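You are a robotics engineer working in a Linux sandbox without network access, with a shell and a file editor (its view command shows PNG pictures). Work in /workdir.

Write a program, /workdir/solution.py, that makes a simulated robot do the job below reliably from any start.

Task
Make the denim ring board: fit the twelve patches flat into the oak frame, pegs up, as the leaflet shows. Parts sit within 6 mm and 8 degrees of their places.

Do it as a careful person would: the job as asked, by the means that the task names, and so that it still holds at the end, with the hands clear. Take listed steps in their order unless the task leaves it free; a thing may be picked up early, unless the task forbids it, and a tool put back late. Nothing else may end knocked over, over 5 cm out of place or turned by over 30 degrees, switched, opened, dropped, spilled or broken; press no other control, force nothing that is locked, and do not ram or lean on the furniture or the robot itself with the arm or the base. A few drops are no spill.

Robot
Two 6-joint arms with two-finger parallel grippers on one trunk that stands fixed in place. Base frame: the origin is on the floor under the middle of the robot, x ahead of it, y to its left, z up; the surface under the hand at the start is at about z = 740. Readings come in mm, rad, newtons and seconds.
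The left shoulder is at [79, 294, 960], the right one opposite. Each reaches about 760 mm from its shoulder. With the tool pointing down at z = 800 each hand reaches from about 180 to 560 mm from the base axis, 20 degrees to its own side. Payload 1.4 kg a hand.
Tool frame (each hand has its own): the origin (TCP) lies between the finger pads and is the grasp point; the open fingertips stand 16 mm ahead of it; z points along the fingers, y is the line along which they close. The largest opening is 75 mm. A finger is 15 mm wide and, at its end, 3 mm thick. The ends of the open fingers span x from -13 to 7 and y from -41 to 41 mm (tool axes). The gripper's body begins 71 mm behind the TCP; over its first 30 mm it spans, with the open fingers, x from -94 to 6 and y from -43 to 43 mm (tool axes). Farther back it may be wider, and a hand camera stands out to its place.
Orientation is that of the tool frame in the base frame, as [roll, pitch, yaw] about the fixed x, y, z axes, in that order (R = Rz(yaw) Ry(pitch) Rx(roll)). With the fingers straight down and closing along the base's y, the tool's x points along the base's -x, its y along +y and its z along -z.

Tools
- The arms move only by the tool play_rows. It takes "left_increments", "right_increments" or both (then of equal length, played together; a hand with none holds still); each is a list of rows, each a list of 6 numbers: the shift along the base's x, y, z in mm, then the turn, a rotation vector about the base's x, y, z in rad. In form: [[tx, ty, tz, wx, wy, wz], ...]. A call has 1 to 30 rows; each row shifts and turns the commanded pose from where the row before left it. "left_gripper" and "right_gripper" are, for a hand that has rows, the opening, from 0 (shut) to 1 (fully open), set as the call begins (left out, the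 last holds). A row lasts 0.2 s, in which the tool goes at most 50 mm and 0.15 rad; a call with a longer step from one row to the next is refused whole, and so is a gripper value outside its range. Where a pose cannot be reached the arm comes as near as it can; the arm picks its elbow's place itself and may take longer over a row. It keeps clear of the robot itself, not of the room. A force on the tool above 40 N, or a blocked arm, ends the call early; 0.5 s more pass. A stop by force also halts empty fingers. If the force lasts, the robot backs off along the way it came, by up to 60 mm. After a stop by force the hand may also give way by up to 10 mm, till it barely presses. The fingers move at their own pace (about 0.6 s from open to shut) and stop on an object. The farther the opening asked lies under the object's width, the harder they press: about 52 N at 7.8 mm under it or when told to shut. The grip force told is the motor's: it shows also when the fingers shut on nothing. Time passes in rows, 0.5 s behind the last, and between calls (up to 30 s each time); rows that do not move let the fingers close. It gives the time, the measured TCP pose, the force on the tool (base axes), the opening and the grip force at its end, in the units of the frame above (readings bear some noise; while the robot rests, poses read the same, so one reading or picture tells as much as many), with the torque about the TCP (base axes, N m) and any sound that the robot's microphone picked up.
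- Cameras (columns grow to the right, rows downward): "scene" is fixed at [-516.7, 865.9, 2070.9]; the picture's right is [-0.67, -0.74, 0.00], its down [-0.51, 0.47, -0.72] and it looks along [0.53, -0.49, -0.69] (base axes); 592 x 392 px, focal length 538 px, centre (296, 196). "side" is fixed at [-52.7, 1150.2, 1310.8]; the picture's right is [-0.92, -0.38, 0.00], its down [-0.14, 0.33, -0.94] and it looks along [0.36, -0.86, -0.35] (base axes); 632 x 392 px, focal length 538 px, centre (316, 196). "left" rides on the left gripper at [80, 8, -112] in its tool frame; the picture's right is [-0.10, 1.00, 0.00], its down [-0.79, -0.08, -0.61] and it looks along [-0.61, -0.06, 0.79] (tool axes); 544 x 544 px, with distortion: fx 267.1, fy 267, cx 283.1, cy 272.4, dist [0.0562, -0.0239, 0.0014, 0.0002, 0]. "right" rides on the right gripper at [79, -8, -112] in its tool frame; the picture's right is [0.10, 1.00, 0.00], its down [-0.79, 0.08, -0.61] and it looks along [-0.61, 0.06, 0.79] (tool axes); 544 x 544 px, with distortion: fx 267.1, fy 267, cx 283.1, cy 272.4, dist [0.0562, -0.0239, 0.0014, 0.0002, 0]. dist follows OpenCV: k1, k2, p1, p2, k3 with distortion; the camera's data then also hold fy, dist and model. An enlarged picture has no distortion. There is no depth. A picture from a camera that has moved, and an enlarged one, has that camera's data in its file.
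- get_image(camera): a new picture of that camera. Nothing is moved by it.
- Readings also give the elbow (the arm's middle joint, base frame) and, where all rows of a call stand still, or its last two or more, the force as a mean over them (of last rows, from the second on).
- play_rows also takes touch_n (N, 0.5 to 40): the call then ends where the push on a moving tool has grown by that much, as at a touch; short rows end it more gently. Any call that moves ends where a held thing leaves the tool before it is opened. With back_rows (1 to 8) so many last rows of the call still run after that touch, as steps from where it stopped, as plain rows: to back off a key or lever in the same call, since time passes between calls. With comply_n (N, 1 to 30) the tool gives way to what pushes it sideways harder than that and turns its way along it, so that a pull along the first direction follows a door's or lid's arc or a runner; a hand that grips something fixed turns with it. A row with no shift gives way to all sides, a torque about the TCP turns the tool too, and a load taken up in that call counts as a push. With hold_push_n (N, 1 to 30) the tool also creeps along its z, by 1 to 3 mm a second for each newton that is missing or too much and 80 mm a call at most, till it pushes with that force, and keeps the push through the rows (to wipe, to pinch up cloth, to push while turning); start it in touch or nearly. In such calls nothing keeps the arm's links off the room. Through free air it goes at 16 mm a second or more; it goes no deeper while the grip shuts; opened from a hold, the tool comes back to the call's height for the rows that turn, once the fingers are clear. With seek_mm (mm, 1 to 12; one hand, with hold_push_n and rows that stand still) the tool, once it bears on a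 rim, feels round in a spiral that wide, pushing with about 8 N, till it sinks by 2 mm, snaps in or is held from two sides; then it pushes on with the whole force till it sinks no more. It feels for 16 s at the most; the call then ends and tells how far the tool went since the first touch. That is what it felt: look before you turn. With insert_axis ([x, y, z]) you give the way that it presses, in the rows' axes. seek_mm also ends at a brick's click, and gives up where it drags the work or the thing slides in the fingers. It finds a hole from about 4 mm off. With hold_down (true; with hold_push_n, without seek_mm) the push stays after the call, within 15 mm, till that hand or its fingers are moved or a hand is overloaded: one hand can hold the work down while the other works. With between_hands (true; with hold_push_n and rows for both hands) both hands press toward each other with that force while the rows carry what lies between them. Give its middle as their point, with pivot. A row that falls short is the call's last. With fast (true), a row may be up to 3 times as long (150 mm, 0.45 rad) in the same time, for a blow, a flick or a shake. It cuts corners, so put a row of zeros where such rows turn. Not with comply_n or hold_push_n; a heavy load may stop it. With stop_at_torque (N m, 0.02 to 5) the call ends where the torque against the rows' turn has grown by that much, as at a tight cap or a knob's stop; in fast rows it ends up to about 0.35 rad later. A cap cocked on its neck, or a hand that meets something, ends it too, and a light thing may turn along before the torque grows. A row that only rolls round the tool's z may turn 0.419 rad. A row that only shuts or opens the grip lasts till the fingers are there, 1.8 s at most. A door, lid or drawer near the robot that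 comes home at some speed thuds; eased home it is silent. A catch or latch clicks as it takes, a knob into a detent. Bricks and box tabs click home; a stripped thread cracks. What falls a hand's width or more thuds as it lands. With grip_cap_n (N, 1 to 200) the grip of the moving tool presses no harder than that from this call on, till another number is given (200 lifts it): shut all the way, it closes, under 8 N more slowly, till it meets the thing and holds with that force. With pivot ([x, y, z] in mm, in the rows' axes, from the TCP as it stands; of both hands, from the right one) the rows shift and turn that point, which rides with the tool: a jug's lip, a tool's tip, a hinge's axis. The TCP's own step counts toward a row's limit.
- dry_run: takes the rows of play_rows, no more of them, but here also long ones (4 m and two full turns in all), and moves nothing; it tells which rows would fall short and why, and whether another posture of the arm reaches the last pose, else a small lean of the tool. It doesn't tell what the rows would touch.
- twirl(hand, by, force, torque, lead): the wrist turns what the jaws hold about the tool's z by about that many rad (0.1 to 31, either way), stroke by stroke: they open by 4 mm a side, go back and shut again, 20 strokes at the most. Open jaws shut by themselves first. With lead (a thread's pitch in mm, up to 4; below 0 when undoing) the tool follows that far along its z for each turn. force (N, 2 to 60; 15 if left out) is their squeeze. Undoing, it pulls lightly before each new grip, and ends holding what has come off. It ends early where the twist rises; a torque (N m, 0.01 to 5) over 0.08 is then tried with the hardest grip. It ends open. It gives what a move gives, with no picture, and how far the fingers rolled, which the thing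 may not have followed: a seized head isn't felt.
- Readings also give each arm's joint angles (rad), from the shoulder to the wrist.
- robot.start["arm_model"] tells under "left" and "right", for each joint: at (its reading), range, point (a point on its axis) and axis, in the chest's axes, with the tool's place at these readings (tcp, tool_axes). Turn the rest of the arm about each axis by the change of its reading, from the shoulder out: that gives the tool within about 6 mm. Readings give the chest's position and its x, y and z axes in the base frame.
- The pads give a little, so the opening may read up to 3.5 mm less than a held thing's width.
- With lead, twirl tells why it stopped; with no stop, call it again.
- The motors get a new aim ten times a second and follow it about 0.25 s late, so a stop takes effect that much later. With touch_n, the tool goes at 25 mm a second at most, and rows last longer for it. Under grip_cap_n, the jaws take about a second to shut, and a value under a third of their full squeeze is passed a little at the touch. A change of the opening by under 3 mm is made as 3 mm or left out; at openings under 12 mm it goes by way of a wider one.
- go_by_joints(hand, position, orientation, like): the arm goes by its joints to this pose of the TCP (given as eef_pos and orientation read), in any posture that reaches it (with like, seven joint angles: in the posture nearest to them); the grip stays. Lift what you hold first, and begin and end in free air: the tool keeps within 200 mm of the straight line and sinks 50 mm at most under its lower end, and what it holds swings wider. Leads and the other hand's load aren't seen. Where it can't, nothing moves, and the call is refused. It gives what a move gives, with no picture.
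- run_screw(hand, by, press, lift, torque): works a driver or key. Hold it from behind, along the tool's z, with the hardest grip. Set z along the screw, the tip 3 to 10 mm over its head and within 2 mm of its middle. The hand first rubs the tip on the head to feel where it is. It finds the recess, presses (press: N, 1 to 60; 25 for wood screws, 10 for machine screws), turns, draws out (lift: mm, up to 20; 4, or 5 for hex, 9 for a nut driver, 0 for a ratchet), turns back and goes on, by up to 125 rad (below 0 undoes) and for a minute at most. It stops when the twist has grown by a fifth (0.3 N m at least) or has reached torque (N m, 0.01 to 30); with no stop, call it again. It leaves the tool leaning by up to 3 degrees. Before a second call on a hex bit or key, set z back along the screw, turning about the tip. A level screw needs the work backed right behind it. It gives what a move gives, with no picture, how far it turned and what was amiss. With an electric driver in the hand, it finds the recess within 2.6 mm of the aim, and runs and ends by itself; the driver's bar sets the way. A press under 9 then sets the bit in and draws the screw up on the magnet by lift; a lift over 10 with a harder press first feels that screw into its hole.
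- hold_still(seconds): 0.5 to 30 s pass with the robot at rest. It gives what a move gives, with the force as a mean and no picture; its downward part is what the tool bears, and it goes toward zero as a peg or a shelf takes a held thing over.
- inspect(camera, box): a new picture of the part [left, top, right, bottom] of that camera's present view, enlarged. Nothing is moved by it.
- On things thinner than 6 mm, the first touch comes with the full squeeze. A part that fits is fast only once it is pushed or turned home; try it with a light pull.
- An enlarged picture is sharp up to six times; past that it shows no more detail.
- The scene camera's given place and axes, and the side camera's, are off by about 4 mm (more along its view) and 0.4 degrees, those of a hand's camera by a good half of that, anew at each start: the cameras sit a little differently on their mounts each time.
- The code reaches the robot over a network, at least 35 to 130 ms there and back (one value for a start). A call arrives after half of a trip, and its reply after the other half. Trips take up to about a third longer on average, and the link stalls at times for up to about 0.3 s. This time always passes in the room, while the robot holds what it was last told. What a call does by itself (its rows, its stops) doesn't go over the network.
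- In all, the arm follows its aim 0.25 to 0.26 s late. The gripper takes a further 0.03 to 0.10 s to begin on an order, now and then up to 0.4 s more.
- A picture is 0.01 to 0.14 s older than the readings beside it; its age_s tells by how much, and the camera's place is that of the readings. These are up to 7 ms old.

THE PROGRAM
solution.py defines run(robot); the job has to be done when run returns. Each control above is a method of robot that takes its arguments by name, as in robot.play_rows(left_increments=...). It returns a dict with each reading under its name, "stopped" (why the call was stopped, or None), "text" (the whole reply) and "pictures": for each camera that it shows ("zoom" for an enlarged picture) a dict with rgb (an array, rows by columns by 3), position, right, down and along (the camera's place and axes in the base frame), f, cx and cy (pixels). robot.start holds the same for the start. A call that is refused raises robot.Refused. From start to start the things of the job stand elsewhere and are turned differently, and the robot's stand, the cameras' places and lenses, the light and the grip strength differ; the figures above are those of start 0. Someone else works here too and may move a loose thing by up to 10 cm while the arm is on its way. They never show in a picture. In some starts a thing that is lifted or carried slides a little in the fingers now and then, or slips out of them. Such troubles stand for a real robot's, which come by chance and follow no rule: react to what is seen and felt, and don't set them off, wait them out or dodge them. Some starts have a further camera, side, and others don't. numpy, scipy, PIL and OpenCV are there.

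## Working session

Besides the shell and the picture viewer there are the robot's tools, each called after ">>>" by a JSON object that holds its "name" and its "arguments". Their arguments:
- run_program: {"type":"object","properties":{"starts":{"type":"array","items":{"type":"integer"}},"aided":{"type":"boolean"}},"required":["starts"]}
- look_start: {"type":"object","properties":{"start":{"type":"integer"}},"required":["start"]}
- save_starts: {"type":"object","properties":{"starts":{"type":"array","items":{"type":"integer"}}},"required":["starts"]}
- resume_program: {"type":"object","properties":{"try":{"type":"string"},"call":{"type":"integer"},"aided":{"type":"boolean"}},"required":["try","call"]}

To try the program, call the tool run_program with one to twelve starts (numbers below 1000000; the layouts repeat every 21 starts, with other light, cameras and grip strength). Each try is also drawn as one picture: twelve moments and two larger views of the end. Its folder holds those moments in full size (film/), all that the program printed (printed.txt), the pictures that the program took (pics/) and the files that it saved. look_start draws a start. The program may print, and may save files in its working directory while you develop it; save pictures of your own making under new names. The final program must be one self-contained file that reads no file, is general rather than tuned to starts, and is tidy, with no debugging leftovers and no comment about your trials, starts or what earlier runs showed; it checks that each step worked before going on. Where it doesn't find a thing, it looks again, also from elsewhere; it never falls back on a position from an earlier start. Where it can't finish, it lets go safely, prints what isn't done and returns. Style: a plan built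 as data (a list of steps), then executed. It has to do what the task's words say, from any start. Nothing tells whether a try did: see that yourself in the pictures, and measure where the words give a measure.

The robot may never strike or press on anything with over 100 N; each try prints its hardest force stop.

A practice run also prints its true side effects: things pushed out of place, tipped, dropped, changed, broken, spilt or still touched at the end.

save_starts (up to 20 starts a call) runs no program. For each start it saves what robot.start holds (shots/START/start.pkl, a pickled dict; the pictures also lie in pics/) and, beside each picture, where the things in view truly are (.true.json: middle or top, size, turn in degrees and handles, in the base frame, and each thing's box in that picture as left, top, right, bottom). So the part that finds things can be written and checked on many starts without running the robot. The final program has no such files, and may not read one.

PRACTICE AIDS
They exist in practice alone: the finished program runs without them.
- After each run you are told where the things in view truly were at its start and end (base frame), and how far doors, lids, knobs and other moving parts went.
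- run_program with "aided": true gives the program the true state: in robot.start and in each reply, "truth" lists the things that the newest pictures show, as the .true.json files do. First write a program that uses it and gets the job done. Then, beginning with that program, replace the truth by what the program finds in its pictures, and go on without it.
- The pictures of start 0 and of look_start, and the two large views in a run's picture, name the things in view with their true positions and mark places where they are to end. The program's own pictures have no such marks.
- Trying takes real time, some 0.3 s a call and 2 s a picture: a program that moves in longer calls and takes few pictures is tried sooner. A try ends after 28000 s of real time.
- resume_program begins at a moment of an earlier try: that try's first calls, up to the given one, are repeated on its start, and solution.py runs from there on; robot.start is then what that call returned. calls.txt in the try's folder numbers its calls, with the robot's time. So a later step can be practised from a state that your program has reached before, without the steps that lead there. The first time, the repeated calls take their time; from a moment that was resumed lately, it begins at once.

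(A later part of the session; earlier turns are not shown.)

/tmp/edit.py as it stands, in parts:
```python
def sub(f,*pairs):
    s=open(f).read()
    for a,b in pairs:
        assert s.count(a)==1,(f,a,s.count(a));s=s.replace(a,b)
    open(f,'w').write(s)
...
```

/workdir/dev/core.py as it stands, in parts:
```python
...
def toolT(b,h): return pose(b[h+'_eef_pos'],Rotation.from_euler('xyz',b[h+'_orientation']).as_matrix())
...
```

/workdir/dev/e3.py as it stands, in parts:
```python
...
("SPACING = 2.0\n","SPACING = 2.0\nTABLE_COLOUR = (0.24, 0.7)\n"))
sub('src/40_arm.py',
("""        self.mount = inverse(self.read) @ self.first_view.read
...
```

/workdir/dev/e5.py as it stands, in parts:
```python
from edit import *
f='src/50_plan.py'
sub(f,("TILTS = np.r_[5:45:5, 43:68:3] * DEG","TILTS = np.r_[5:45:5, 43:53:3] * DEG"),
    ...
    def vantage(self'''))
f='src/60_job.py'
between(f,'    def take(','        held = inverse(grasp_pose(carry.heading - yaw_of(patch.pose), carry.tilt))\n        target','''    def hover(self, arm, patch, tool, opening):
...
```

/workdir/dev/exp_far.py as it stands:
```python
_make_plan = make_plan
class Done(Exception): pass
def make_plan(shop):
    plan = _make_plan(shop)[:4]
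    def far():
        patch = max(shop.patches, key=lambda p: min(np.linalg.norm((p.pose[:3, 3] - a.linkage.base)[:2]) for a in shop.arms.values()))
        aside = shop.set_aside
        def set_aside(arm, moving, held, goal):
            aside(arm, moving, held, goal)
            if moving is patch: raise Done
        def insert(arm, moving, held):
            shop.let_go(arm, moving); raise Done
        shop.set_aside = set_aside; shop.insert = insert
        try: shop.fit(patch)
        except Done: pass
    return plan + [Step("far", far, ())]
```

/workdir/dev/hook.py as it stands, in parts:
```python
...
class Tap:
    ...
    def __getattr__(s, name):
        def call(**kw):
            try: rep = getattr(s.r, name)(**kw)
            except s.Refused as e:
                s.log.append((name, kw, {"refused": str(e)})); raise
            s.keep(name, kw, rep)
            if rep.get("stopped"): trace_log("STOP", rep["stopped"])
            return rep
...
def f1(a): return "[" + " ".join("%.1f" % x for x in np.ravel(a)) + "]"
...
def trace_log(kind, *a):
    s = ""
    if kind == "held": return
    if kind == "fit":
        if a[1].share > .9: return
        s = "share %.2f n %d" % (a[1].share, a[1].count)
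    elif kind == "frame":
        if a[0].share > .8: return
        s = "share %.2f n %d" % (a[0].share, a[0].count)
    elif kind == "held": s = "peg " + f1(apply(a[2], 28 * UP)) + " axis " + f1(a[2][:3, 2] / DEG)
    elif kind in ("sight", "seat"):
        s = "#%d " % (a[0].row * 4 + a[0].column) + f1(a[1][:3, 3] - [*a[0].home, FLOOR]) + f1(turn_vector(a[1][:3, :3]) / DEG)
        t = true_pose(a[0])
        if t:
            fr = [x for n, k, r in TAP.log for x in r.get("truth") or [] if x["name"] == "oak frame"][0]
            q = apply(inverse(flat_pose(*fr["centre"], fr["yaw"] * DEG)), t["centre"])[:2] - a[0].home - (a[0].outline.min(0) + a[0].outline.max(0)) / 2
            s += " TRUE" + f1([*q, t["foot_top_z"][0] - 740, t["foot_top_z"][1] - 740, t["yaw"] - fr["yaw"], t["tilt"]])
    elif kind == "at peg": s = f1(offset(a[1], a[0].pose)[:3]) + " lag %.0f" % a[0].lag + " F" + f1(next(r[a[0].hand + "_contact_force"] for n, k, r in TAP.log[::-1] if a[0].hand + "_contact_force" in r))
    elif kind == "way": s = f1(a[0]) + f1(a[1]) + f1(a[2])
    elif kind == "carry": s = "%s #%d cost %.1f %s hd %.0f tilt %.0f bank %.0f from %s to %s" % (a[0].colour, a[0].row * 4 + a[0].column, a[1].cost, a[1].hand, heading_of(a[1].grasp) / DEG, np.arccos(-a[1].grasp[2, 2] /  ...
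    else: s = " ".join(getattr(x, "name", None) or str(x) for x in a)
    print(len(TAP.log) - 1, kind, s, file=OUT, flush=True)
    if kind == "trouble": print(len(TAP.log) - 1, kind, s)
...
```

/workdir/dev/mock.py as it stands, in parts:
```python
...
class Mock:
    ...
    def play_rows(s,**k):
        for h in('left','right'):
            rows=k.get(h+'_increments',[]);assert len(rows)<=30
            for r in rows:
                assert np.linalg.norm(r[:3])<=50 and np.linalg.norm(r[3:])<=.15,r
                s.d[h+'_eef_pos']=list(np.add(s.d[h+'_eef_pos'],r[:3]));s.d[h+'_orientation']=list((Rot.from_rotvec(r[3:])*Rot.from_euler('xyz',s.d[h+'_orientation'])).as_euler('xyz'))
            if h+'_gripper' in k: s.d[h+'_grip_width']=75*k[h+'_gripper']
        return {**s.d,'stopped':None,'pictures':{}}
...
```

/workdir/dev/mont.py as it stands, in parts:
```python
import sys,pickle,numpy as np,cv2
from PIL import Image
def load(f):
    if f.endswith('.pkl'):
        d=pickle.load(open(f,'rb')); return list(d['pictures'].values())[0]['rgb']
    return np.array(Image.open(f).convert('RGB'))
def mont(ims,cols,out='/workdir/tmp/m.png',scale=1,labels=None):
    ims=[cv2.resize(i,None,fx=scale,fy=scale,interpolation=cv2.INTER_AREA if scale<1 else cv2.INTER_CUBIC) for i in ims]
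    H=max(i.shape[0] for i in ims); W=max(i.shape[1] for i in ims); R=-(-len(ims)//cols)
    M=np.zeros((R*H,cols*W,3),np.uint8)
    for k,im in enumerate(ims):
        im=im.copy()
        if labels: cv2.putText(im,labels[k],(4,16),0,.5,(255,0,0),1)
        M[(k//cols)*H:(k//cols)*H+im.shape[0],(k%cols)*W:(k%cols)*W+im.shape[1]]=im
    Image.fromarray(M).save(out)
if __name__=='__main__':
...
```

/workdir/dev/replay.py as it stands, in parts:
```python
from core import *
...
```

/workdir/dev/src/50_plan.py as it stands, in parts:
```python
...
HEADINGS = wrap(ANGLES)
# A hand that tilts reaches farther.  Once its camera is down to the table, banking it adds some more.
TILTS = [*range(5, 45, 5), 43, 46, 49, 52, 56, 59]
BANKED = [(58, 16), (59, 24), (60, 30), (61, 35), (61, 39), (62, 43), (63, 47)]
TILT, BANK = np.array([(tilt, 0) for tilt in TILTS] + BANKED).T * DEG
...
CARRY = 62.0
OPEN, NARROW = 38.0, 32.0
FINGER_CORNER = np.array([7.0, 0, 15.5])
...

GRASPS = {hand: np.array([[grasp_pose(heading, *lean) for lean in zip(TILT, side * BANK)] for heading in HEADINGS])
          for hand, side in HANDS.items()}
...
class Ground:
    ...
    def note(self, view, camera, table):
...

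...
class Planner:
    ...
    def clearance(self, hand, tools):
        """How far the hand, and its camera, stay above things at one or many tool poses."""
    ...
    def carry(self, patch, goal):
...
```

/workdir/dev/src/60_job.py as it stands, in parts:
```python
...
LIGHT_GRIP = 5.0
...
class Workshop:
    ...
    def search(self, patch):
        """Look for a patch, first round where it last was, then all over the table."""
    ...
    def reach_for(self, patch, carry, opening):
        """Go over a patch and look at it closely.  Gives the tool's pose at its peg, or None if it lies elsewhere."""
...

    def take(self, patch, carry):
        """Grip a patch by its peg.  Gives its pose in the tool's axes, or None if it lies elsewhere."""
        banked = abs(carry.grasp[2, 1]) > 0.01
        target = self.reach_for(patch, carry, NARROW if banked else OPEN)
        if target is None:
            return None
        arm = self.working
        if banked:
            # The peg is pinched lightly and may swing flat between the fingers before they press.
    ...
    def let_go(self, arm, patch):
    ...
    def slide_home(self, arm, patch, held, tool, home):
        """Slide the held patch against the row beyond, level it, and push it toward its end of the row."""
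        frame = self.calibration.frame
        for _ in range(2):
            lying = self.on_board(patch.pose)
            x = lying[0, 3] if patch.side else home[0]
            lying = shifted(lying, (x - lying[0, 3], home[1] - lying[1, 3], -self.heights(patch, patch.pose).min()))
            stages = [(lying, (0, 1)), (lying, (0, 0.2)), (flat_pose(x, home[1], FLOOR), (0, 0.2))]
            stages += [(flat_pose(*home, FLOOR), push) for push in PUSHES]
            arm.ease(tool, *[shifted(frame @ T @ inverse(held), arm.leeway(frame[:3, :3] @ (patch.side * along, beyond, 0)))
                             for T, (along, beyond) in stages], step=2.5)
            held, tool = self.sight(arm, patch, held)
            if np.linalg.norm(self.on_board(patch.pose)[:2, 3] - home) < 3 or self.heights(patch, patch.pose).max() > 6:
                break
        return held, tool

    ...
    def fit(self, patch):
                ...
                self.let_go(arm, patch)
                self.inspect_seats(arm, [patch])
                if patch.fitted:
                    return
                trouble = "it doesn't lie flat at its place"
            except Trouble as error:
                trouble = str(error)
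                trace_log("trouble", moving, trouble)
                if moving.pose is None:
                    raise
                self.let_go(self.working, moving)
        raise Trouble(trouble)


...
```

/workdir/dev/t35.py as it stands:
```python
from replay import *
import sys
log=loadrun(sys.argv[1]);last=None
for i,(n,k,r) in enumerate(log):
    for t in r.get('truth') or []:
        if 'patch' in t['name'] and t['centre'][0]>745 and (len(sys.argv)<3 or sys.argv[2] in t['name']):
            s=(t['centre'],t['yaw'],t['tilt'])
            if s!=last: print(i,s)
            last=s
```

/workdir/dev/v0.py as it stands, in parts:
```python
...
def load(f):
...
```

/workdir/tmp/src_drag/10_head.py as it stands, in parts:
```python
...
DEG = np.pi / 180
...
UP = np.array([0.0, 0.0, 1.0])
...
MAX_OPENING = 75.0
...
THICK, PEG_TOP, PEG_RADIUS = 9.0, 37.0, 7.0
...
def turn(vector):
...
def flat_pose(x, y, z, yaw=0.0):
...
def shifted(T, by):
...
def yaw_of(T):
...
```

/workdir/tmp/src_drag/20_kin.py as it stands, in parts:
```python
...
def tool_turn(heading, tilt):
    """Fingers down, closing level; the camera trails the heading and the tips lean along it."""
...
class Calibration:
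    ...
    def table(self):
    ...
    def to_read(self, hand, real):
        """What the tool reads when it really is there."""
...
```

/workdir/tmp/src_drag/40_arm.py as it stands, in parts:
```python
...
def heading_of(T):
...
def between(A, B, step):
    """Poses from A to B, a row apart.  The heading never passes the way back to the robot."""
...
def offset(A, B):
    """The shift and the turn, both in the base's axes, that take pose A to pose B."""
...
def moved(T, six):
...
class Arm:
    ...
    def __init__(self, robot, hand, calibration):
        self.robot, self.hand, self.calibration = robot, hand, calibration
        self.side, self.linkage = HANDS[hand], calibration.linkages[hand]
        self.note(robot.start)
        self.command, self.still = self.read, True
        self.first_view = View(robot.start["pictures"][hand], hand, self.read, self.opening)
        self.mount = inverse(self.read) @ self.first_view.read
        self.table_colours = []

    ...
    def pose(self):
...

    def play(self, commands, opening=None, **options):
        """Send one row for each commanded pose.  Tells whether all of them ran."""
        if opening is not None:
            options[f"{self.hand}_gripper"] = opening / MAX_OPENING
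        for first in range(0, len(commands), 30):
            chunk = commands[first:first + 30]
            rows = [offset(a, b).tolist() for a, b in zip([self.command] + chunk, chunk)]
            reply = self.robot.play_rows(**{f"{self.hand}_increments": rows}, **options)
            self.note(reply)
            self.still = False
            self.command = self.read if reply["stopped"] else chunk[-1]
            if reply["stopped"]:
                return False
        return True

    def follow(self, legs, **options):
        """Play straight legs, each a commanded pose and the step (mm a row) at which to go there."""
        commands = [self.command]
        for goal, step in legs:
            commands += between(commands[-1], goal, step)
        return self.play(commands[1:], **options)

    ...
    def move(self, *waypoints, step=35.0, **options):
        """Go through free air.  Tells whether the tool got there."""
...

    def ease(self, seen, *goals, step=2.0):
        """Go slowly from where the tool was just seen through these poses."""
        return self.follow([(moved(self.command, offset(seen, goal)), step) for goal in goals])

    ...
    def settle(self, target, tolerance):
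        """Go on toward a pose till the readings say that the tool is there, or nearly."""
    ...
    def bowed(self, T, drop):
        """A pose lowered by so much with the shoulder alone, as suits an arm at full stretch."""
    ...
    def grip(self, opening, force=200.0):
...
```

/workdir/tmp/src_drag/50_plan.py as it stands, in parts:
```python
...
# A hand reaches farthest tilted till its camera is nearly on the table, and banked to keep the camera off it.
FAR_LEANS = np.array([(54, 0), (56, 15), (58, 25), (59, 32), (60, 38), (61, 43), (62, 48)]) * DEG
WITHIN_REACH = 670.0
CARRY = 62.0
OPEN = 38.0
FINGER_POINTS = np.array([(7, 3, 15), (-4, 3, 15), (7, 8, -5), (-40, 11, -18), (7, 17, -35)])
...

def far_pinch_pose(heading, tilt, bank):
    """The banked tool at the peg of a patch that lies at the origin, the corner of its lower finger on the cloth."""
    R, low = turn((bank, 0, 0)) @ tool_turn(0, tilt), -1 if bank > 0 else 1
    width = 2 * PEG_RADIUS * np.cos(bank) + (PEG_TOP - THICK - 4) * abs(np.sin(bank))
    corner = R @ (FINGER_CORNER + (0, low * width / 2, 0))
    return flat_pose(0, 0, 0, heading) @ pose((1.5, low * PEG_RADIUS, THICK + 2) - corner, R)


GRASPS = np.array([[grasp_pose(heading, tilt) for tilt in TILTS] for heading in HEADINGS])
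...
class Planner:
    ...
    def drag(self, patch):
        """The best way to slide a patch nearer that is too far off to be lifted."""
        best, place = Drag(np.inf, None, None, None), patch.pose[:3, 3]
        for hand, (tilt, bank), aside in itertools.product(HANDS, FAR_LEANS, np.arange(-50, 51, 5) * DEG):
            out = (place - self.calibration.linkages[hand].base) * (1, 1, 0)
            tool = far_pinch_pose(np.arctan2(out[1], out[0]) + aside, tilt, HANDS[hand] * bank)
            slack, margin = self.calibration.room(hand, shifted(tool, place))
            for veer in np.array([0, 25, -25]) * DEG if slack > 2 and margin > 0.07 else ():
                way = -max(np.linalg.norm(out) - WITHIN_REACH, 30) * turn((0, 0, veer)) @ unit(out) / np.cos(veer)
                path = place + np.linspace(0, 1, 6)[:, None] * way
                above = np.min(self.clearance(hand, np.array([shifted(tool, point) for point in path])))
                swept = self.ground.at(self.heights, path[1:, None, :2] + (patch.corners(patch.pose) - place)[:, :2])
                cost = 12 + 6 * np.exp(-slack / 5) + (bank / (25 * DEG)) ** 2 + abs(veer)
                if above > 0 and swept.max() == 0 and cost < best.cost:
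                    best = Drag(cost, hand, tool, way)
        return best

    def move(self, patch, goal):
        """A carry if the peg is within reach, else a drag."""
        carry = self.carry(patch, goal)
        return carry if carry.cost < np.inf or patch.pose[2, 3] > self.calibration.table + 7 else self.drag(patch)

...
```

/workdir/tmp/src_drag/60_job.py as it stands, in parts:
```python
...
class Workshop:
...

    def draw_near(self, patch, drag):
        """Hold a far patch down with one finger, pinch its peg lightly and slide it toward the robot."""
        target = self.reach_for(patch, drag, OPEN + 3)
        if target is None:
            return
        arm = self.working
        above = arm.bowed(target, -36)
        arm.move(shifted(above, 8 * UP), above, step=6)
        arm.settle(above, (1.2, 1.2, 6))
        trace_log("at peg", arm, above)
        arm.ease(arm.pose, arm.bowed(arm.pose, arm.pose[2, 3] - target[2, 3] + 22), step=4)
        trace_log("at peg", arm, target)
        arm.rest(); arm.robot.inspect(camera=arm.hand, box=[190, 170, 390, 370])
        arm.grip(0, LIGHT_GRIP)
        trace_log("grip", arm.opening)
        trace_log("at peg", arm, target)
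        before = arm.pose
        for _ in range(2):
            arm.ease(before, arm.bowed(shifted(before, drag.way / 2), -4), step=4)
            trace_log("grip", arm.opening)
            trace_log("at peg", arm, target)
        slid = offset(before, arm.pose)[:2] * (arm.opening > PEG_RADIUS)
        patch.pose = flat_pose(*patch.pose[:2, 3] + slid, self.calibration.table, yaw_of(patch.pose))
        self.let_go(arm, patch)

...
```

```bash
cd /workdir/dev; cat > t38.py <<'E'
from core import *
import sys,re
def go(run,h,a,b):
    log=pickle.load(open(f'/workdir/runs/{run}/log.pk','rb'));C=toolT(log[0][2],h)
    for i,(n,k,r) in enumerate(log):
        if n!='play_rows' or h+'_increments' not in k: continue
        for row in k[h+'_increments']: C=moved(C,np.array(row))
        if r['stopped']: C=toolT(r,h)
        m=re.search(r'as the arm can: (.*)',r['text'])
        if a<=i<=b: o=offset(toolT(r,h),C);print(i,len(k[h+'_increments']),o[:3].round(0),(o[3:]/DEG).round(0),m.group(1)[:110] if m else '',(r['stopped'] or '')[:20])
go(sys.argv[1],sys.argv[2],int(sys.argv[3]),int(sys.argv[4]))
E
python3 t38.py 010_start9 left 148 156; echo; python3 t38.py 021_start2 right 83 100; echo; python3 t38.py 019_start2 right 108 122;echo; python3 t38.py 019_start7 left 126 140; python3 - <<'E'
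import pickle,glob,re
for f in sorted(glob.glob('/workdir/runs/01[34]*/log.pk')+glob.glob('/workdir/runs/023*/log.pk')):
    log=pickle.load(open(f,'rb'))
    print(f.split('/')[-2],[(i,re.search(r'as the arm can: (.*)',r['text']).group(1)[:90]) for i,(n,k,r) in enumerate(log) if 'as the arm can' in r.get('text','')])
E
```

```text
149 18 [-3.  1. -1.] [ 0. -0.  0.]  
151 7 [ -3.   3. -16.] [ 0.  0. -0.] row 7 (row 7: the arm would meet the robot's body; short by 9.0 mm and 0.0 rad) 
152 8 [ -5.   5. -31.] [ 1.  0. -0.]  
153 8 [ -8.   7. -47.] [ 1.  0. -0.]  
154 8 [-10.   9. -62.] [ 2.  0. -0.]  
155 8 [-12.  11. -78.] [ 2.  1. -0.]  
156 1 [-12.  11. -77.] [2. 0. 0.]  

83 7 [ -5.  -3. -14.] [-0.  1.  0.]  
84 1 [ -8.  -4. -20.] [-0.  3. -1.]  
85 2 [ -8.  -4. -20.] [-0.  3. -1.]  
87 19 [-11.  -3. -14.] [ 0.  3. -0.]  
88 1 [-11.  -3. -15.] [ 0.  3. -0.] row 1 (row 1: the arm can't take that pose from this posture; short by 0.0 mm and 0.052 rad) 
89 7 [-1. -2.  5.] [ 0.  3. -0.]  
90 20 [-1. -3. -2.] [3. 2. 0.]  
91 2 [-2. -3. -2.] [3. 2. 0.]  
94 20 [-2. -3. -3.] [0. 3. 0.]  
95 2 [-2. -2. -3.] [0. 3. 0.]  
97 6 [-1. -1. -1.] [0. 3. 0.]  
98 2 [-1. -2. -1.] [ 0.  3. -0.]  
100 10 [ -6.  -3. -12.] [ 0.  5. -0.]  

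109 30 [-1.  3.  9.] [-0. -0.  0.]  
110 1 [-2.  3.  8.] [-0. -0.  0.]  
111 4 [-2.  2.  6.] [-0.  0.  0.]  
112 30 [  1. -10.  -2.] [ 50.  -1. -62.] row 19 (row 19: the arm can't take that pose from this posture; short by 2.0 mm and 0.122 rad) 
113 15 [117. -11.  -1.] [ 62. -35. -35.] row 12 (row 12: the arm is stretched; short by 19.0 mm and 0.0 rad) 
114 14 [234. -20.  -1.] [122. -70. -69.] row 1 (row 1: the arm is stretched; short by 7.0 mm and 0.07 rad) 
115 1 [233. -20.  -3.] [122. -69. -69.]  
116 6 [237. -19.  60.] [122. -69. -70.] row 2 (row 2: the arm is stretched; short by 11.0 mm and 0.0 rad) 
117 6 [239. -19. 106.] [123. -69. -68.] row 2 (row 2: the arm is stretched; short by 11.0 mm and 0.0 rad) 
118 22 [242. -19.  99.] [123. -70. -68.]  
119 2 [242. -19.  98.] [123. -69. -68.]  
122 15 [241. -17. 100.] [119. -82. -60.]  

126 2 [1. 2. 9.] [-0. -1. -0.]  
128 30 [-1. -1.  7.] [ 0. -0.  0.]  
129 1 [-1. -1.  8.] [ 0. -0.  0.]  
130 4 [-1.  0.  5.] [ 0.  0. -0.]  
131 30 [ 1.  8. -7.] [-43.   4.  60.] row 20 (row 20: the arm can't take that pose from this posture; short by 1.0 mm and 0.105 rad) 
132 18 [111.  10. -14.] [-55. -39.  27.] row 15 (row 15: the arm is stretched; short by 10.0 mm and 0.0 rad) 
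133 13 [221.  17. -22.] [-108.  -78.   55.] row 1 (row 1: the arm is stretched; short by 6.0 mm and 0.052 rad) 
134 1 [222.  17. -22.] [-108.  -78.   55.]  
135 6 [220.  14.  26.] [-108.  -78.   54.] row 2 (row 2: the arm is stretched; short by 10.0 mm and 0.0 rad) 
136 4 [221.  12.  70.] [-107.  -77.   55.] row 1 (row 1: the arm is stretched; short by 6.0 mm and 0.0 rad) 
137 22 [220.  10.  67.] [-109.  -77.   52.]  
138 2 [218.  11.  65.] [-109.  -77.   52.]  
013_start9 []
014_start1 [(460, "row 14 (row 14: the arm can't take that pose from this posture; short by 6.0 mm and 0.017 ")]
014_start10 []
014_start14 []
014_start3 []
023_start2 []
023_start23 []
023_start28 []
023_start7 []
```

```bash
cd /workdir/dev; cp -r src ../tmp/src_bank2; cp ../tmp/src_drag/50_plan.py ../tmp/src_drag/60_job.py src/; python3 - <<'E'
from edit import *
between('src/50_plan.py','# A hand that tilts','WITHIN_REACH' ,'') if '# A hand that tilts' in open('src/50_plan.py').read() else None
sub('src/50_plan.py',("[(54, 0), (56, 15), (58, 25), (59, 32), (60, 38), (61, 43), (62, 48)]","[(58, 16), (59, 24), (60, 30), (61, 35), (61, 39), (62, 43), (63, 47)]"),
("OPEN = 38.0","OPEN, NARROW = 38.0, 32.0"),
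("slack > 2 and margin > 0.07 else","slack > 1.5 and margin > 0.07 else"),
("                above = np.min(self.clearance(hand, np.array([shifted(tool, point) for point in path])))\n",
 "                above = np.min(self.clearance(hand, np.array([shifted(tool, point) for point in [place, *path + 12 * UP]])))\n"),
("cost = 12 + 6 * np.exp(-slack / 5) + (bank / (25 * DEG)) ** 2 + abs(veer)","cost = 12 + 4 * np.exp(-slack / 7) + (bank / (25 * DEG)) ** 4 + abs(veer)"),
("WITHIN_REACH = 670.0","WITHIN_REACH = 655.0"))
between('src/50_plan.py','def far_pinch_pose','GRASPS = ','''def far_pinch_pose(heading, tilt, bank):
    """The banked tool at a patch that lies at the origin, its lower finger on the cloth beside the peg."""
    R, side = turn((bank, 0, 0)) @ tool_turn(0, tilt), np.sign(bank)
    corner = R @ (FINGER_CORNER - (0, side * NARROW / 2, 0))
    return flat_pose(0, 0, 0, heading) @ pose((0.5, -side * (PEG_RADIUS + 3), THICK + 2) - corner, R)


''')
between('src/60_job.py','    def draw_near(','    def take(','''    def draw_near(self, patch, drag):
        """Pinch a far patch's peg lightly and bring the patch toward the robot, just clear of the table."""
        target = self.reach_for(patch, drag, NARROW)
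        if target is None:
            return
        arm = self.working
        above = arm.bowed(target, -36)
        arm.move(shifted(above, 8 * UP), above, step=6)
        arm.settle(above, (1.2, 1.2, 12))
        trace_log("at peg", arm, above)
        drop = arm.command[2, 3] - self.calibration.to_read(arm.hand, target)[2, 3]
        arm.follow([(arm.bowed(arm.command, drop + 14), 4)])
        trace_log("at peg", arm, target)
        arm.grip(0, LIGHT_GRIP)
        trace_log("grip", arm.opening)
        raised = arm.bowed(target, -20)
        if arm.opening > PEG_RADIUS and arm.move(raised, shifted(raised, drag.way), shifted(target, drag.way + 8 * UP), step=4):
            patch.pose = shifted(patch.pose, 0.8 * drag.way)
        trace_log("grip", arm.opening)
        self.let_go(arm, patch)

''')
between('src/40_arm.py','    def play(self','    def follow(','''    def play(self, commands, opening=None, **options):
        """Send one row for each commanded pose.  Tells whether all of them ran and were reached."""
        if opening is not None:
            options[f"{self.hand}_gripper"] = opening / MAX_OPENING
        for first in range(0, len(commands), 30):
            chunk = commands[first:first + 30]
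            rows = [offset(a, b).tolist() for a, b in zip([self.command] + chunk, chunk)]
            reply = self.robot.play_rows(**{f"{self.hand}_increments": rows}, **options)
            self.note(reply)
            self.still, self.stopped = False, reply["stopped"]
            if self.stopped or "out of reach" in reply["text"]:
                # The arm takes its next rows from where it is.
                self.command = self.read
                return False
            self.command = chunk[-1]
        return True

''')
between('src/40_arm.py','        for _ in range(2):\n            if not self.follow([(self.calibration.to_read','    def ease(','''        legs = [(self.calibration.to_read(self.hand, T), step) for T in waypoints]
        if not self.follow(legs, **options) and not self.stopped:
            self.follow(legs[-1:])
        return not self.stopped and np.linalg.norm(offset(self.read, legs[-1][0])[:3]) < 25

''')
sub('src/40_arm.py',("self.command, self.still = self.read, True","self.command, self.still, self.stopped = self.read, True, None"))
between('hook.py','    elif kind == "carry": s =','    else: s = " ".join','''    elif kind == "carry" and isinstance(a[1], Drag): s = "%s #%d DRAG cost %.1f %s bank %.0f way %s from %s" % (a[0].colour, a[0].row * 4 + a[0].column, a[1].cost, a[1].hand, np.arcsin(a[1].tool[2, 1]) / DEG, f1(a[1].way), f1([*a[0].pose[:3, 3], yaw_of(a[0].pose) / DEG]))
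    elif kind == "carry": s = "%s #%d cost %.1f %s hd %.0f tilt %.0f from %s to %s" % (a[0].colour, a[0].row * 4 + a[0].column, a[1].cost, a[1].hand, heading_of(a[1].tool) / DEG, np.arccos(-a[1].tool[2, 2]) / DEG, f1([*a[0].pose[:3, 3], yaw_of(a[0].pose) / DEG]), "frame" if a[2] else f1(a[1].goal[:2, 3]))
''')
sub('hook.py',('''            if rep.get("stopped"):''','''            if "as the arm can" in rep.get("text", ""): trace_log("SHORT", rep["text"].split("as the arm can:")[1].split("\\n")[0][:120])
            if rep.get("stopped"):'''))
E
./build.sh hook.py exp_far.py
```

```text
1621 ../solution.py
```

>>> {"name": "run_program", "arguments": {"starts": [7,49,44], "aided": true}}

```text
start 7: the program ran to its end; ended at 165 s after 123 calls; force stops 0; side effects: none; picture: runs/024_start7/film.png
truly, at the start (base frame, mm): dark denim patch middle [400.0, -314.0, 758.0], turned -11.0 degrees; pale denim patch middle [680.0, 154.0, 758.0], turned -66.0 degrees; grey denim patch middle [674.0, -283.0, 758.0], turned 86.0 degrees; cream denim patch middle [567.0, 143.0, 758.0], turned -85.0 degrees; grey denim patch middle [794.0, 193.0, 758.0], turned 100.0 degrees; cream denim patch middle [483.0, -434.0, 758.0], turned 53.0 degrees; dark denim patch middle [512.0, 298.0, 758.0], turned -69.0 degrees; pale denim patch middle [339.0, -147.0, 758.0], turned -139.0 degrees; pale denim patch middle [566.0, -614.0, 758.0], turned 57.0 degrees; dark denim patch middle [291.0, 0.0, 758.0], turned 50.0 degrees; cream denim patch middle [611.0, -413.0, 758.0], turned -77.0 degrees; grey denim patch middle [360.0, 311.0, 758.0], turned 39.0 degrees; oak frame middle [510.0, -120.0, 749.0], turned -90.0 degrees
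truly, at the end (base frame, mm): dark denim patch middle [400.0, -314.0, 758.0], turned -11.0 degrees; pale denim patch middle [680.0, 154.0, 758.0], turned -66.0 degrees; grey denim patch middle [674.0, -283.0, 758.0], turned 86.0 degrees; cream denim patch middle [567.0, 143.0, 758.0], turned -85.0 degrees; grey denim patch middle [359.0, 101.0, 759.0], turned 17.0 degrees; cream denim patch middle [483.0, -434.0, 758.0], turned 53.0 degrees; dark denim patch middle [512.0, 298.0, 758.0], turned -69.0 degrees; pale denim patch middle [339.0, -147.0, 758.0], turned -139.0 degrees; pale denim patch middle [566.0, -614.0, 758.0], turned 57.0 degrees; dark denim patch middle [291.0, 0.0, 758.0], turned 50.0 degrees; cream denim patch middle [611.0, -413.0, 758.0], turned -77.0 degrees; grey denim patch middle [360.0, 311.0, 758.0], turned 39.0 degrees; red square mop pad middle [480.0, 495.0, 753.0], turned -100.0 degrees; teal square mop pad middle [477.0, 570.0, 753.0], turned -82.0 degrees; red square mop pad middle [555.0, 492.0, 753.0], turned -76.0 degrees; teal square mop pad middle [553.0, 568.0, 753.0], turned -85.0 degrees
All twelve patches lie flat at their places.
calls 123 cpu 7

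start 49: the program ran to its end; ended at 140 s after 101 calls; force stops 0; side effects: none; picture: runs/024_start49/film.png
truly, at the start (base frame, mm): dark denim patch middle [400.0, -314.0, 758.0], turned -11.0 degrees; pale denim patch middle [680.0, 154.0, 758.0], turned -66.0 degrees; grey denim patch middle [674.0, -283.0, 758.0], turned 86.0 degrees; cream denim patch middle [567.0, 143.0, 758.0], turned -85.0 degrees; grey denim patch middle [794.0, 193.0, 758.0], turned 100.0 degrees; cream denim patch middle [483.0, -434.0, 758.0], turned 53.0 degrees; dark denim patch middle [512.0, 298.0, 758.0], turned -69.0 degrees; pale denim patch middle [339.0, -147.0, 758.0], turned -139.0 degrees; pale denim patch middle [566.0, -614.0, 758.0], turned 57.0 degrees; dark denim patch middle [291.0, 0.0, 758.0], turned 50.0 degrees; cream denim patch middle [611.0, -413.0, 758.0], turned -77.0 degrees; grey denim patch middle [360.0, 311.0, 758.0], turned 39.0 degrees; oak frame middle [510.0, -120.0, 749.0], turned -90.0 degrees
truly, at the end (base frame, mm): dark denim patch middle [400.0, -314.0, 758.0], turned -11.0 degrees; pale denim patch middle [680.0, 154.0, 758.0], turned -66.0 degrees; grey denim patch middle [674.0, -283.0, 758.0], turned 86.0 degrees; cream denim patch middle [567.0, 143.0, 758.0], turned -85.0 degrees; grey denim patch middle [358.0, 98.0, 759.0], turned 10.0 degrees; cream denim patch middle [483.0, -434.0, 758.0], turned 53.0 degrees; dark denim patch middle [512.0, 298.0, 758.0], turned -69.0 degrees; pale denim patch middle [339.0, -147.0, 758.0], turned -139.0 degrees; pale denim patch middle [566.0, -614.0, 758.0], turned 57.0 degrees; dark denim patch middle [291.0, 0.0, 758.0], turned 50.0 degrees; cream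 denim patch middle [611.0, -413.0, 758.0], turned -77.0 degrees; grey denim patch middle [360.0, 311.0, 758.0], turned 39.0 degrees; red square mop pad middle [480.0, 495.0, 753.0], turned -100.0 degrees; teal square mop pad middle [477.0, 570.0, 753.0], turned -82.0 degrees; red square mop pad middle [555.0, 492.0, 753.0], turned -76.0 degrees; teal square mop pad middle [553.0, 568.0, 753.0], turned -85.0 degrees
All twelve patches lie flat at their places.
calls 101 cpu 6

start 44: the program ran to its end; ended at 143 s after 103 calls; force stops 0; side effects: none; picture: runs/024_start44/film.png
truly, at the start (base frame, mm): dark denim patch middle [412.0, -149.0, 758.0], turned 65.0 degrees; pale denim patch middle [574.0, 484.0, 758.0], turned -70.0 degrees; grey denim patch middle [639.0, -333.0, 758.0], turned -115.0 degrees; cream denim patch middle [364.0, 345.0, 758.0], turned 30.0 degrees; grey denim patch middle [678.0, 428.0, 758.0], turned -91.0 degrees; cream denim patch middle [297.0, -306.0, 758.0], turned -172.0 degrees; dark denim patch middle [570.0, 275.0, 758.0], turned -169.0 degrees; pale denim patch middle [294.0, 61.0, 758.0], turned 118.0 degrees; pale denim patch middle [798.0, -245.0, 758.0], turned 96.0 degrees; dark denim patch middle [553.0, 378.0, 758.0], turned 48.0 degrees; cream denim patch middle [634.0, -188.0, 758.0], turned -109.0 degrees; grey denim patch middle [382.0, 449.0, 758.0], turned -84.0 degrees; oak frame middle [510.0, 80.0, 749.0], turned -90.0 degrees
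truly, at the end (base frame, mm): dark denim patch middle [412.0, -149.0, 758.0], turned 65.0 degrees; pale denim patch middle [574.0, 484.0, 758.0], turned -70.0 degrees; grey denim patch middle [639.0, -333.0, 758.0], turned -115.0 degrees; cream denim patch middle [364.0, 345.0, 758.0], turned 30.0 degrees; grey denim patch middle [678.0, 428.0, 758.0], turned -91.0 degrees; cream denim patch middle [297.0, -306.0, 758.0], turned -172.0 degrees; dark denim patch middle [570.0, 275.0, 758.0], turned -169.0 degrees; pale denim patch middle [294.0, 61.0, 758.0], turned 118.0 degrees; pale denim patch middle [319.0, -25.0, 759.0], turned 167.0 degrees; dark denim patch middle [553.0, 378.0, 758.0], turned 48.0 degrees; cream denim patch middle [634.0, -188.0, 758.0], turned -109.0 degrees; grey denim patch middle [382.0, 449.0, 758.0], turned -84.0 degrees
All twelve patches lie flat at their places.
calls 103 cpu 5
```

```bash
cd /workdir/dev; for s in 7 49 44; do echo == $s; grep -v "shift\|frame share" ../runs/024_start$s/trace.txt | cut -c1-130; python3 t35.py 024_start$s $( [ $((s%21)) = 2 ] && echo pale || echo grey) | tr '\n' ' '; done
```

```text
== 7
70 carry grey #7 DRAG cost 21.0 left bank 39 way [-86.4 57.5 0.0] from [800.5 187.8 739.9 100.0]
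75 at peg [-0.8 -1.1 -3.8] lag 4 F[2.3 -0.4 -0.3]
76 at peg [0.7 -0.9 0.2] lag 15 F[3.6 -0.2 0.3]
77 grip 18.5
78 STOP stopped in row 7 (left hand): the held thing left the tool; the commanded pose is now the measured one
78 grip 0.2
80 carry grey #7 DRAG cost 19.2 left bank 35 way [-83.9 56.5 0.0] from [797.6 183.7 745.9 99.4]
84 at peg [-0.7 -0.8 2.2] lag 2 F[-5.6 0.7 1.3]
85 at peg [0.9 -0.6 1.7] lag 16 F[0.3 -0.5 1.5]
86 grip 18.5
87 STOP stopped in row 6 (left hand): the held thing left the tool; the commanded pose is now the measured one
87 grip 13.1
89 carry grey #7 DRAG cost 19.4 left bank 35 way [-85.0 55.7 0.0] from [799.3 193.0 745.6 92.3]
92 fit share 0.87 n 72
92 carry grey #7 DRAG cost 19.0 left bank 35 way [-91.6 10.9 0.0] from [802.0 211.7 746.8 86.2]
96 at peg [-0.2 0.2 2.0] lag 2 F[-4.8 0.1 1.1]
97 at peg [1.6 -0.4 0.2] lag 15 F[-12.6 0.0 4.9]
98 grip 15.6
100 grip 13.4
102 carry grey #7 cost 7.4 left hd -5 tilt 49 from [728.5 221.6 747.1 86.3] to [360.0 100.0]
105 fit share 0.39 n 32
109 carry grey #7 cost 5.8 left hd -0 tilt 43 from [706.3 246.7 739.9 95.0] to [360.0 100.0]
115 at peg [0.5 0.5 -0.2] lag 7 F[4.6 -0.4 -0.3]
0 ([794.0, 193.0, 758.0], 100.0, 0) 76 ([794.0, 193.0, 759.0], 100.0, 0) 77 ([795.0, 194.0, 762.0], 99.0, 7) 78 ([795.0, 202.0, 759.0], 93.0, 0) 85 ([796.0, 203.0, 759.0], 93.0, 0) 86 ([799.0, 205.0, 763.0], 95.0, 12) 87 ([798.0, 210.0, 771.0], 87.0, 42) 88 ([799.0, 223.0, 759.0], 87.0, 0) 97 ([799.0, 224.0, 759.0], 87.0, 0) 98 ([802.0, 228.0, 768.0], 90.0, 27) == 49
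70 carry grey #7 DRAG cost 20.4 left bank 39 way [-84.9 56.5 0.0] from [799.0 187.8 739.9 100.0]
75 at peg [0.2 -0.4 -1.9] lag 6 F[-14.4 1.3 2.8]
76 at peg [2.7 0.5 0.4] lag 15 F[-5.8 1.3 3.6]
77 grip 16.0
79 grip 13.3
81 carry grey #7 cost 7.7 left hd -0 tilt 49 from [731.0 232.1 743.6 99.6] to [360.0 100.0]
84 fit share 0.29 n 23
88 carry grey #7 cost 5.9 left hd 5 tilt 43 from [708.2 269.5 739.9 95.0] to [360.0 100.0]
93 at peg [-0.2 -0.7 0.6] lag 5 F[-4.0 1.4 1.4]
0 ([794.0, 193.0, 758.0], 100.0, 0) 76 ([796.0, 195.0, 759.0], 100.0, 0) 77 ([799.0, 200.0, 767.0], 94.0, 25) == 44
73 carry pale #3 DRAG cost 15.9 right bank -30 way [-82.3 -6.8 0.0] from [795.1 -238.8 740.0 95.0]
79 at peg [-0.2 0.7 -3.5] lag 6 F[-1.4 0.2 0.4]
80 at peg [1.7 0.5 -1.0] lag 14 F[-6.2 0.0 3.0]
81 grip 13.5
83 grip 13.5
85 carry pale #3 cost 7.1 right hd -0 tilt 49 from [734.5 -247.5 741.9 95.9] to [320.0 -20.0]
88 fit share 0.88 n 56
88 carry pale #3 cost 6.4 right hd -0 tilt 46 from [723.8 -268.0 741.5 82.8] to [320.0 -20.0]
94 at peg [-0.9 0.6 -0.7] lag 2 F[-1.3 -0.1 -0.1]
0 ([798.0, -245.0, 758.0], 96.0, 0) 80 ([798.0, -245.0, 759.0], 96.0, 0) 81 ([801.0, -248.0, 768.0], 82.0, 35) 
```

```bash
cd /workdir/dev; python3 - <<'E'
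from edit import *
between('src/60_job.py','        raised = arm.bowed(target, -20)','    def take(','''        raised, way = arm.bowed(target, -20), np.zeros(3)
        if arm.opening > PEG_RADIUS:
            arm.move(raised, step=4)
        if arm.holds and arm.move(shifted(raised, drag.way), shifted(target, drag.way + 8 * UP), step=4):
            way = drag.way
        trace_log("grip", arm.opening)
        # Let go, the patch falls flat toward the upper finger.
        way = way + 18 * arm.side * target[:3, 1]
        patch.pose = flat_pose(*patch.pose[:2, 3] + way[:2], self.calibration.table, yaw_of(patch.pose))
        self.let_go(arm, patch)

''')
sub('src/50_plan.py',("if carry.cost < np.inf or patch.pose[2, 3] > self.calibration.table + 7 else","if carry.cost < np.inf else"))
sub('src/60_job.py',('''                if moving.pose is None:
                    raise
                self.let_go(self.working, moving)
''','''                if moving.pose is None:
                    raise
                self.let_go(self.working, moving)
'''))
E
./build.sh hook.py
```

```text
1610 ../solution.py
```

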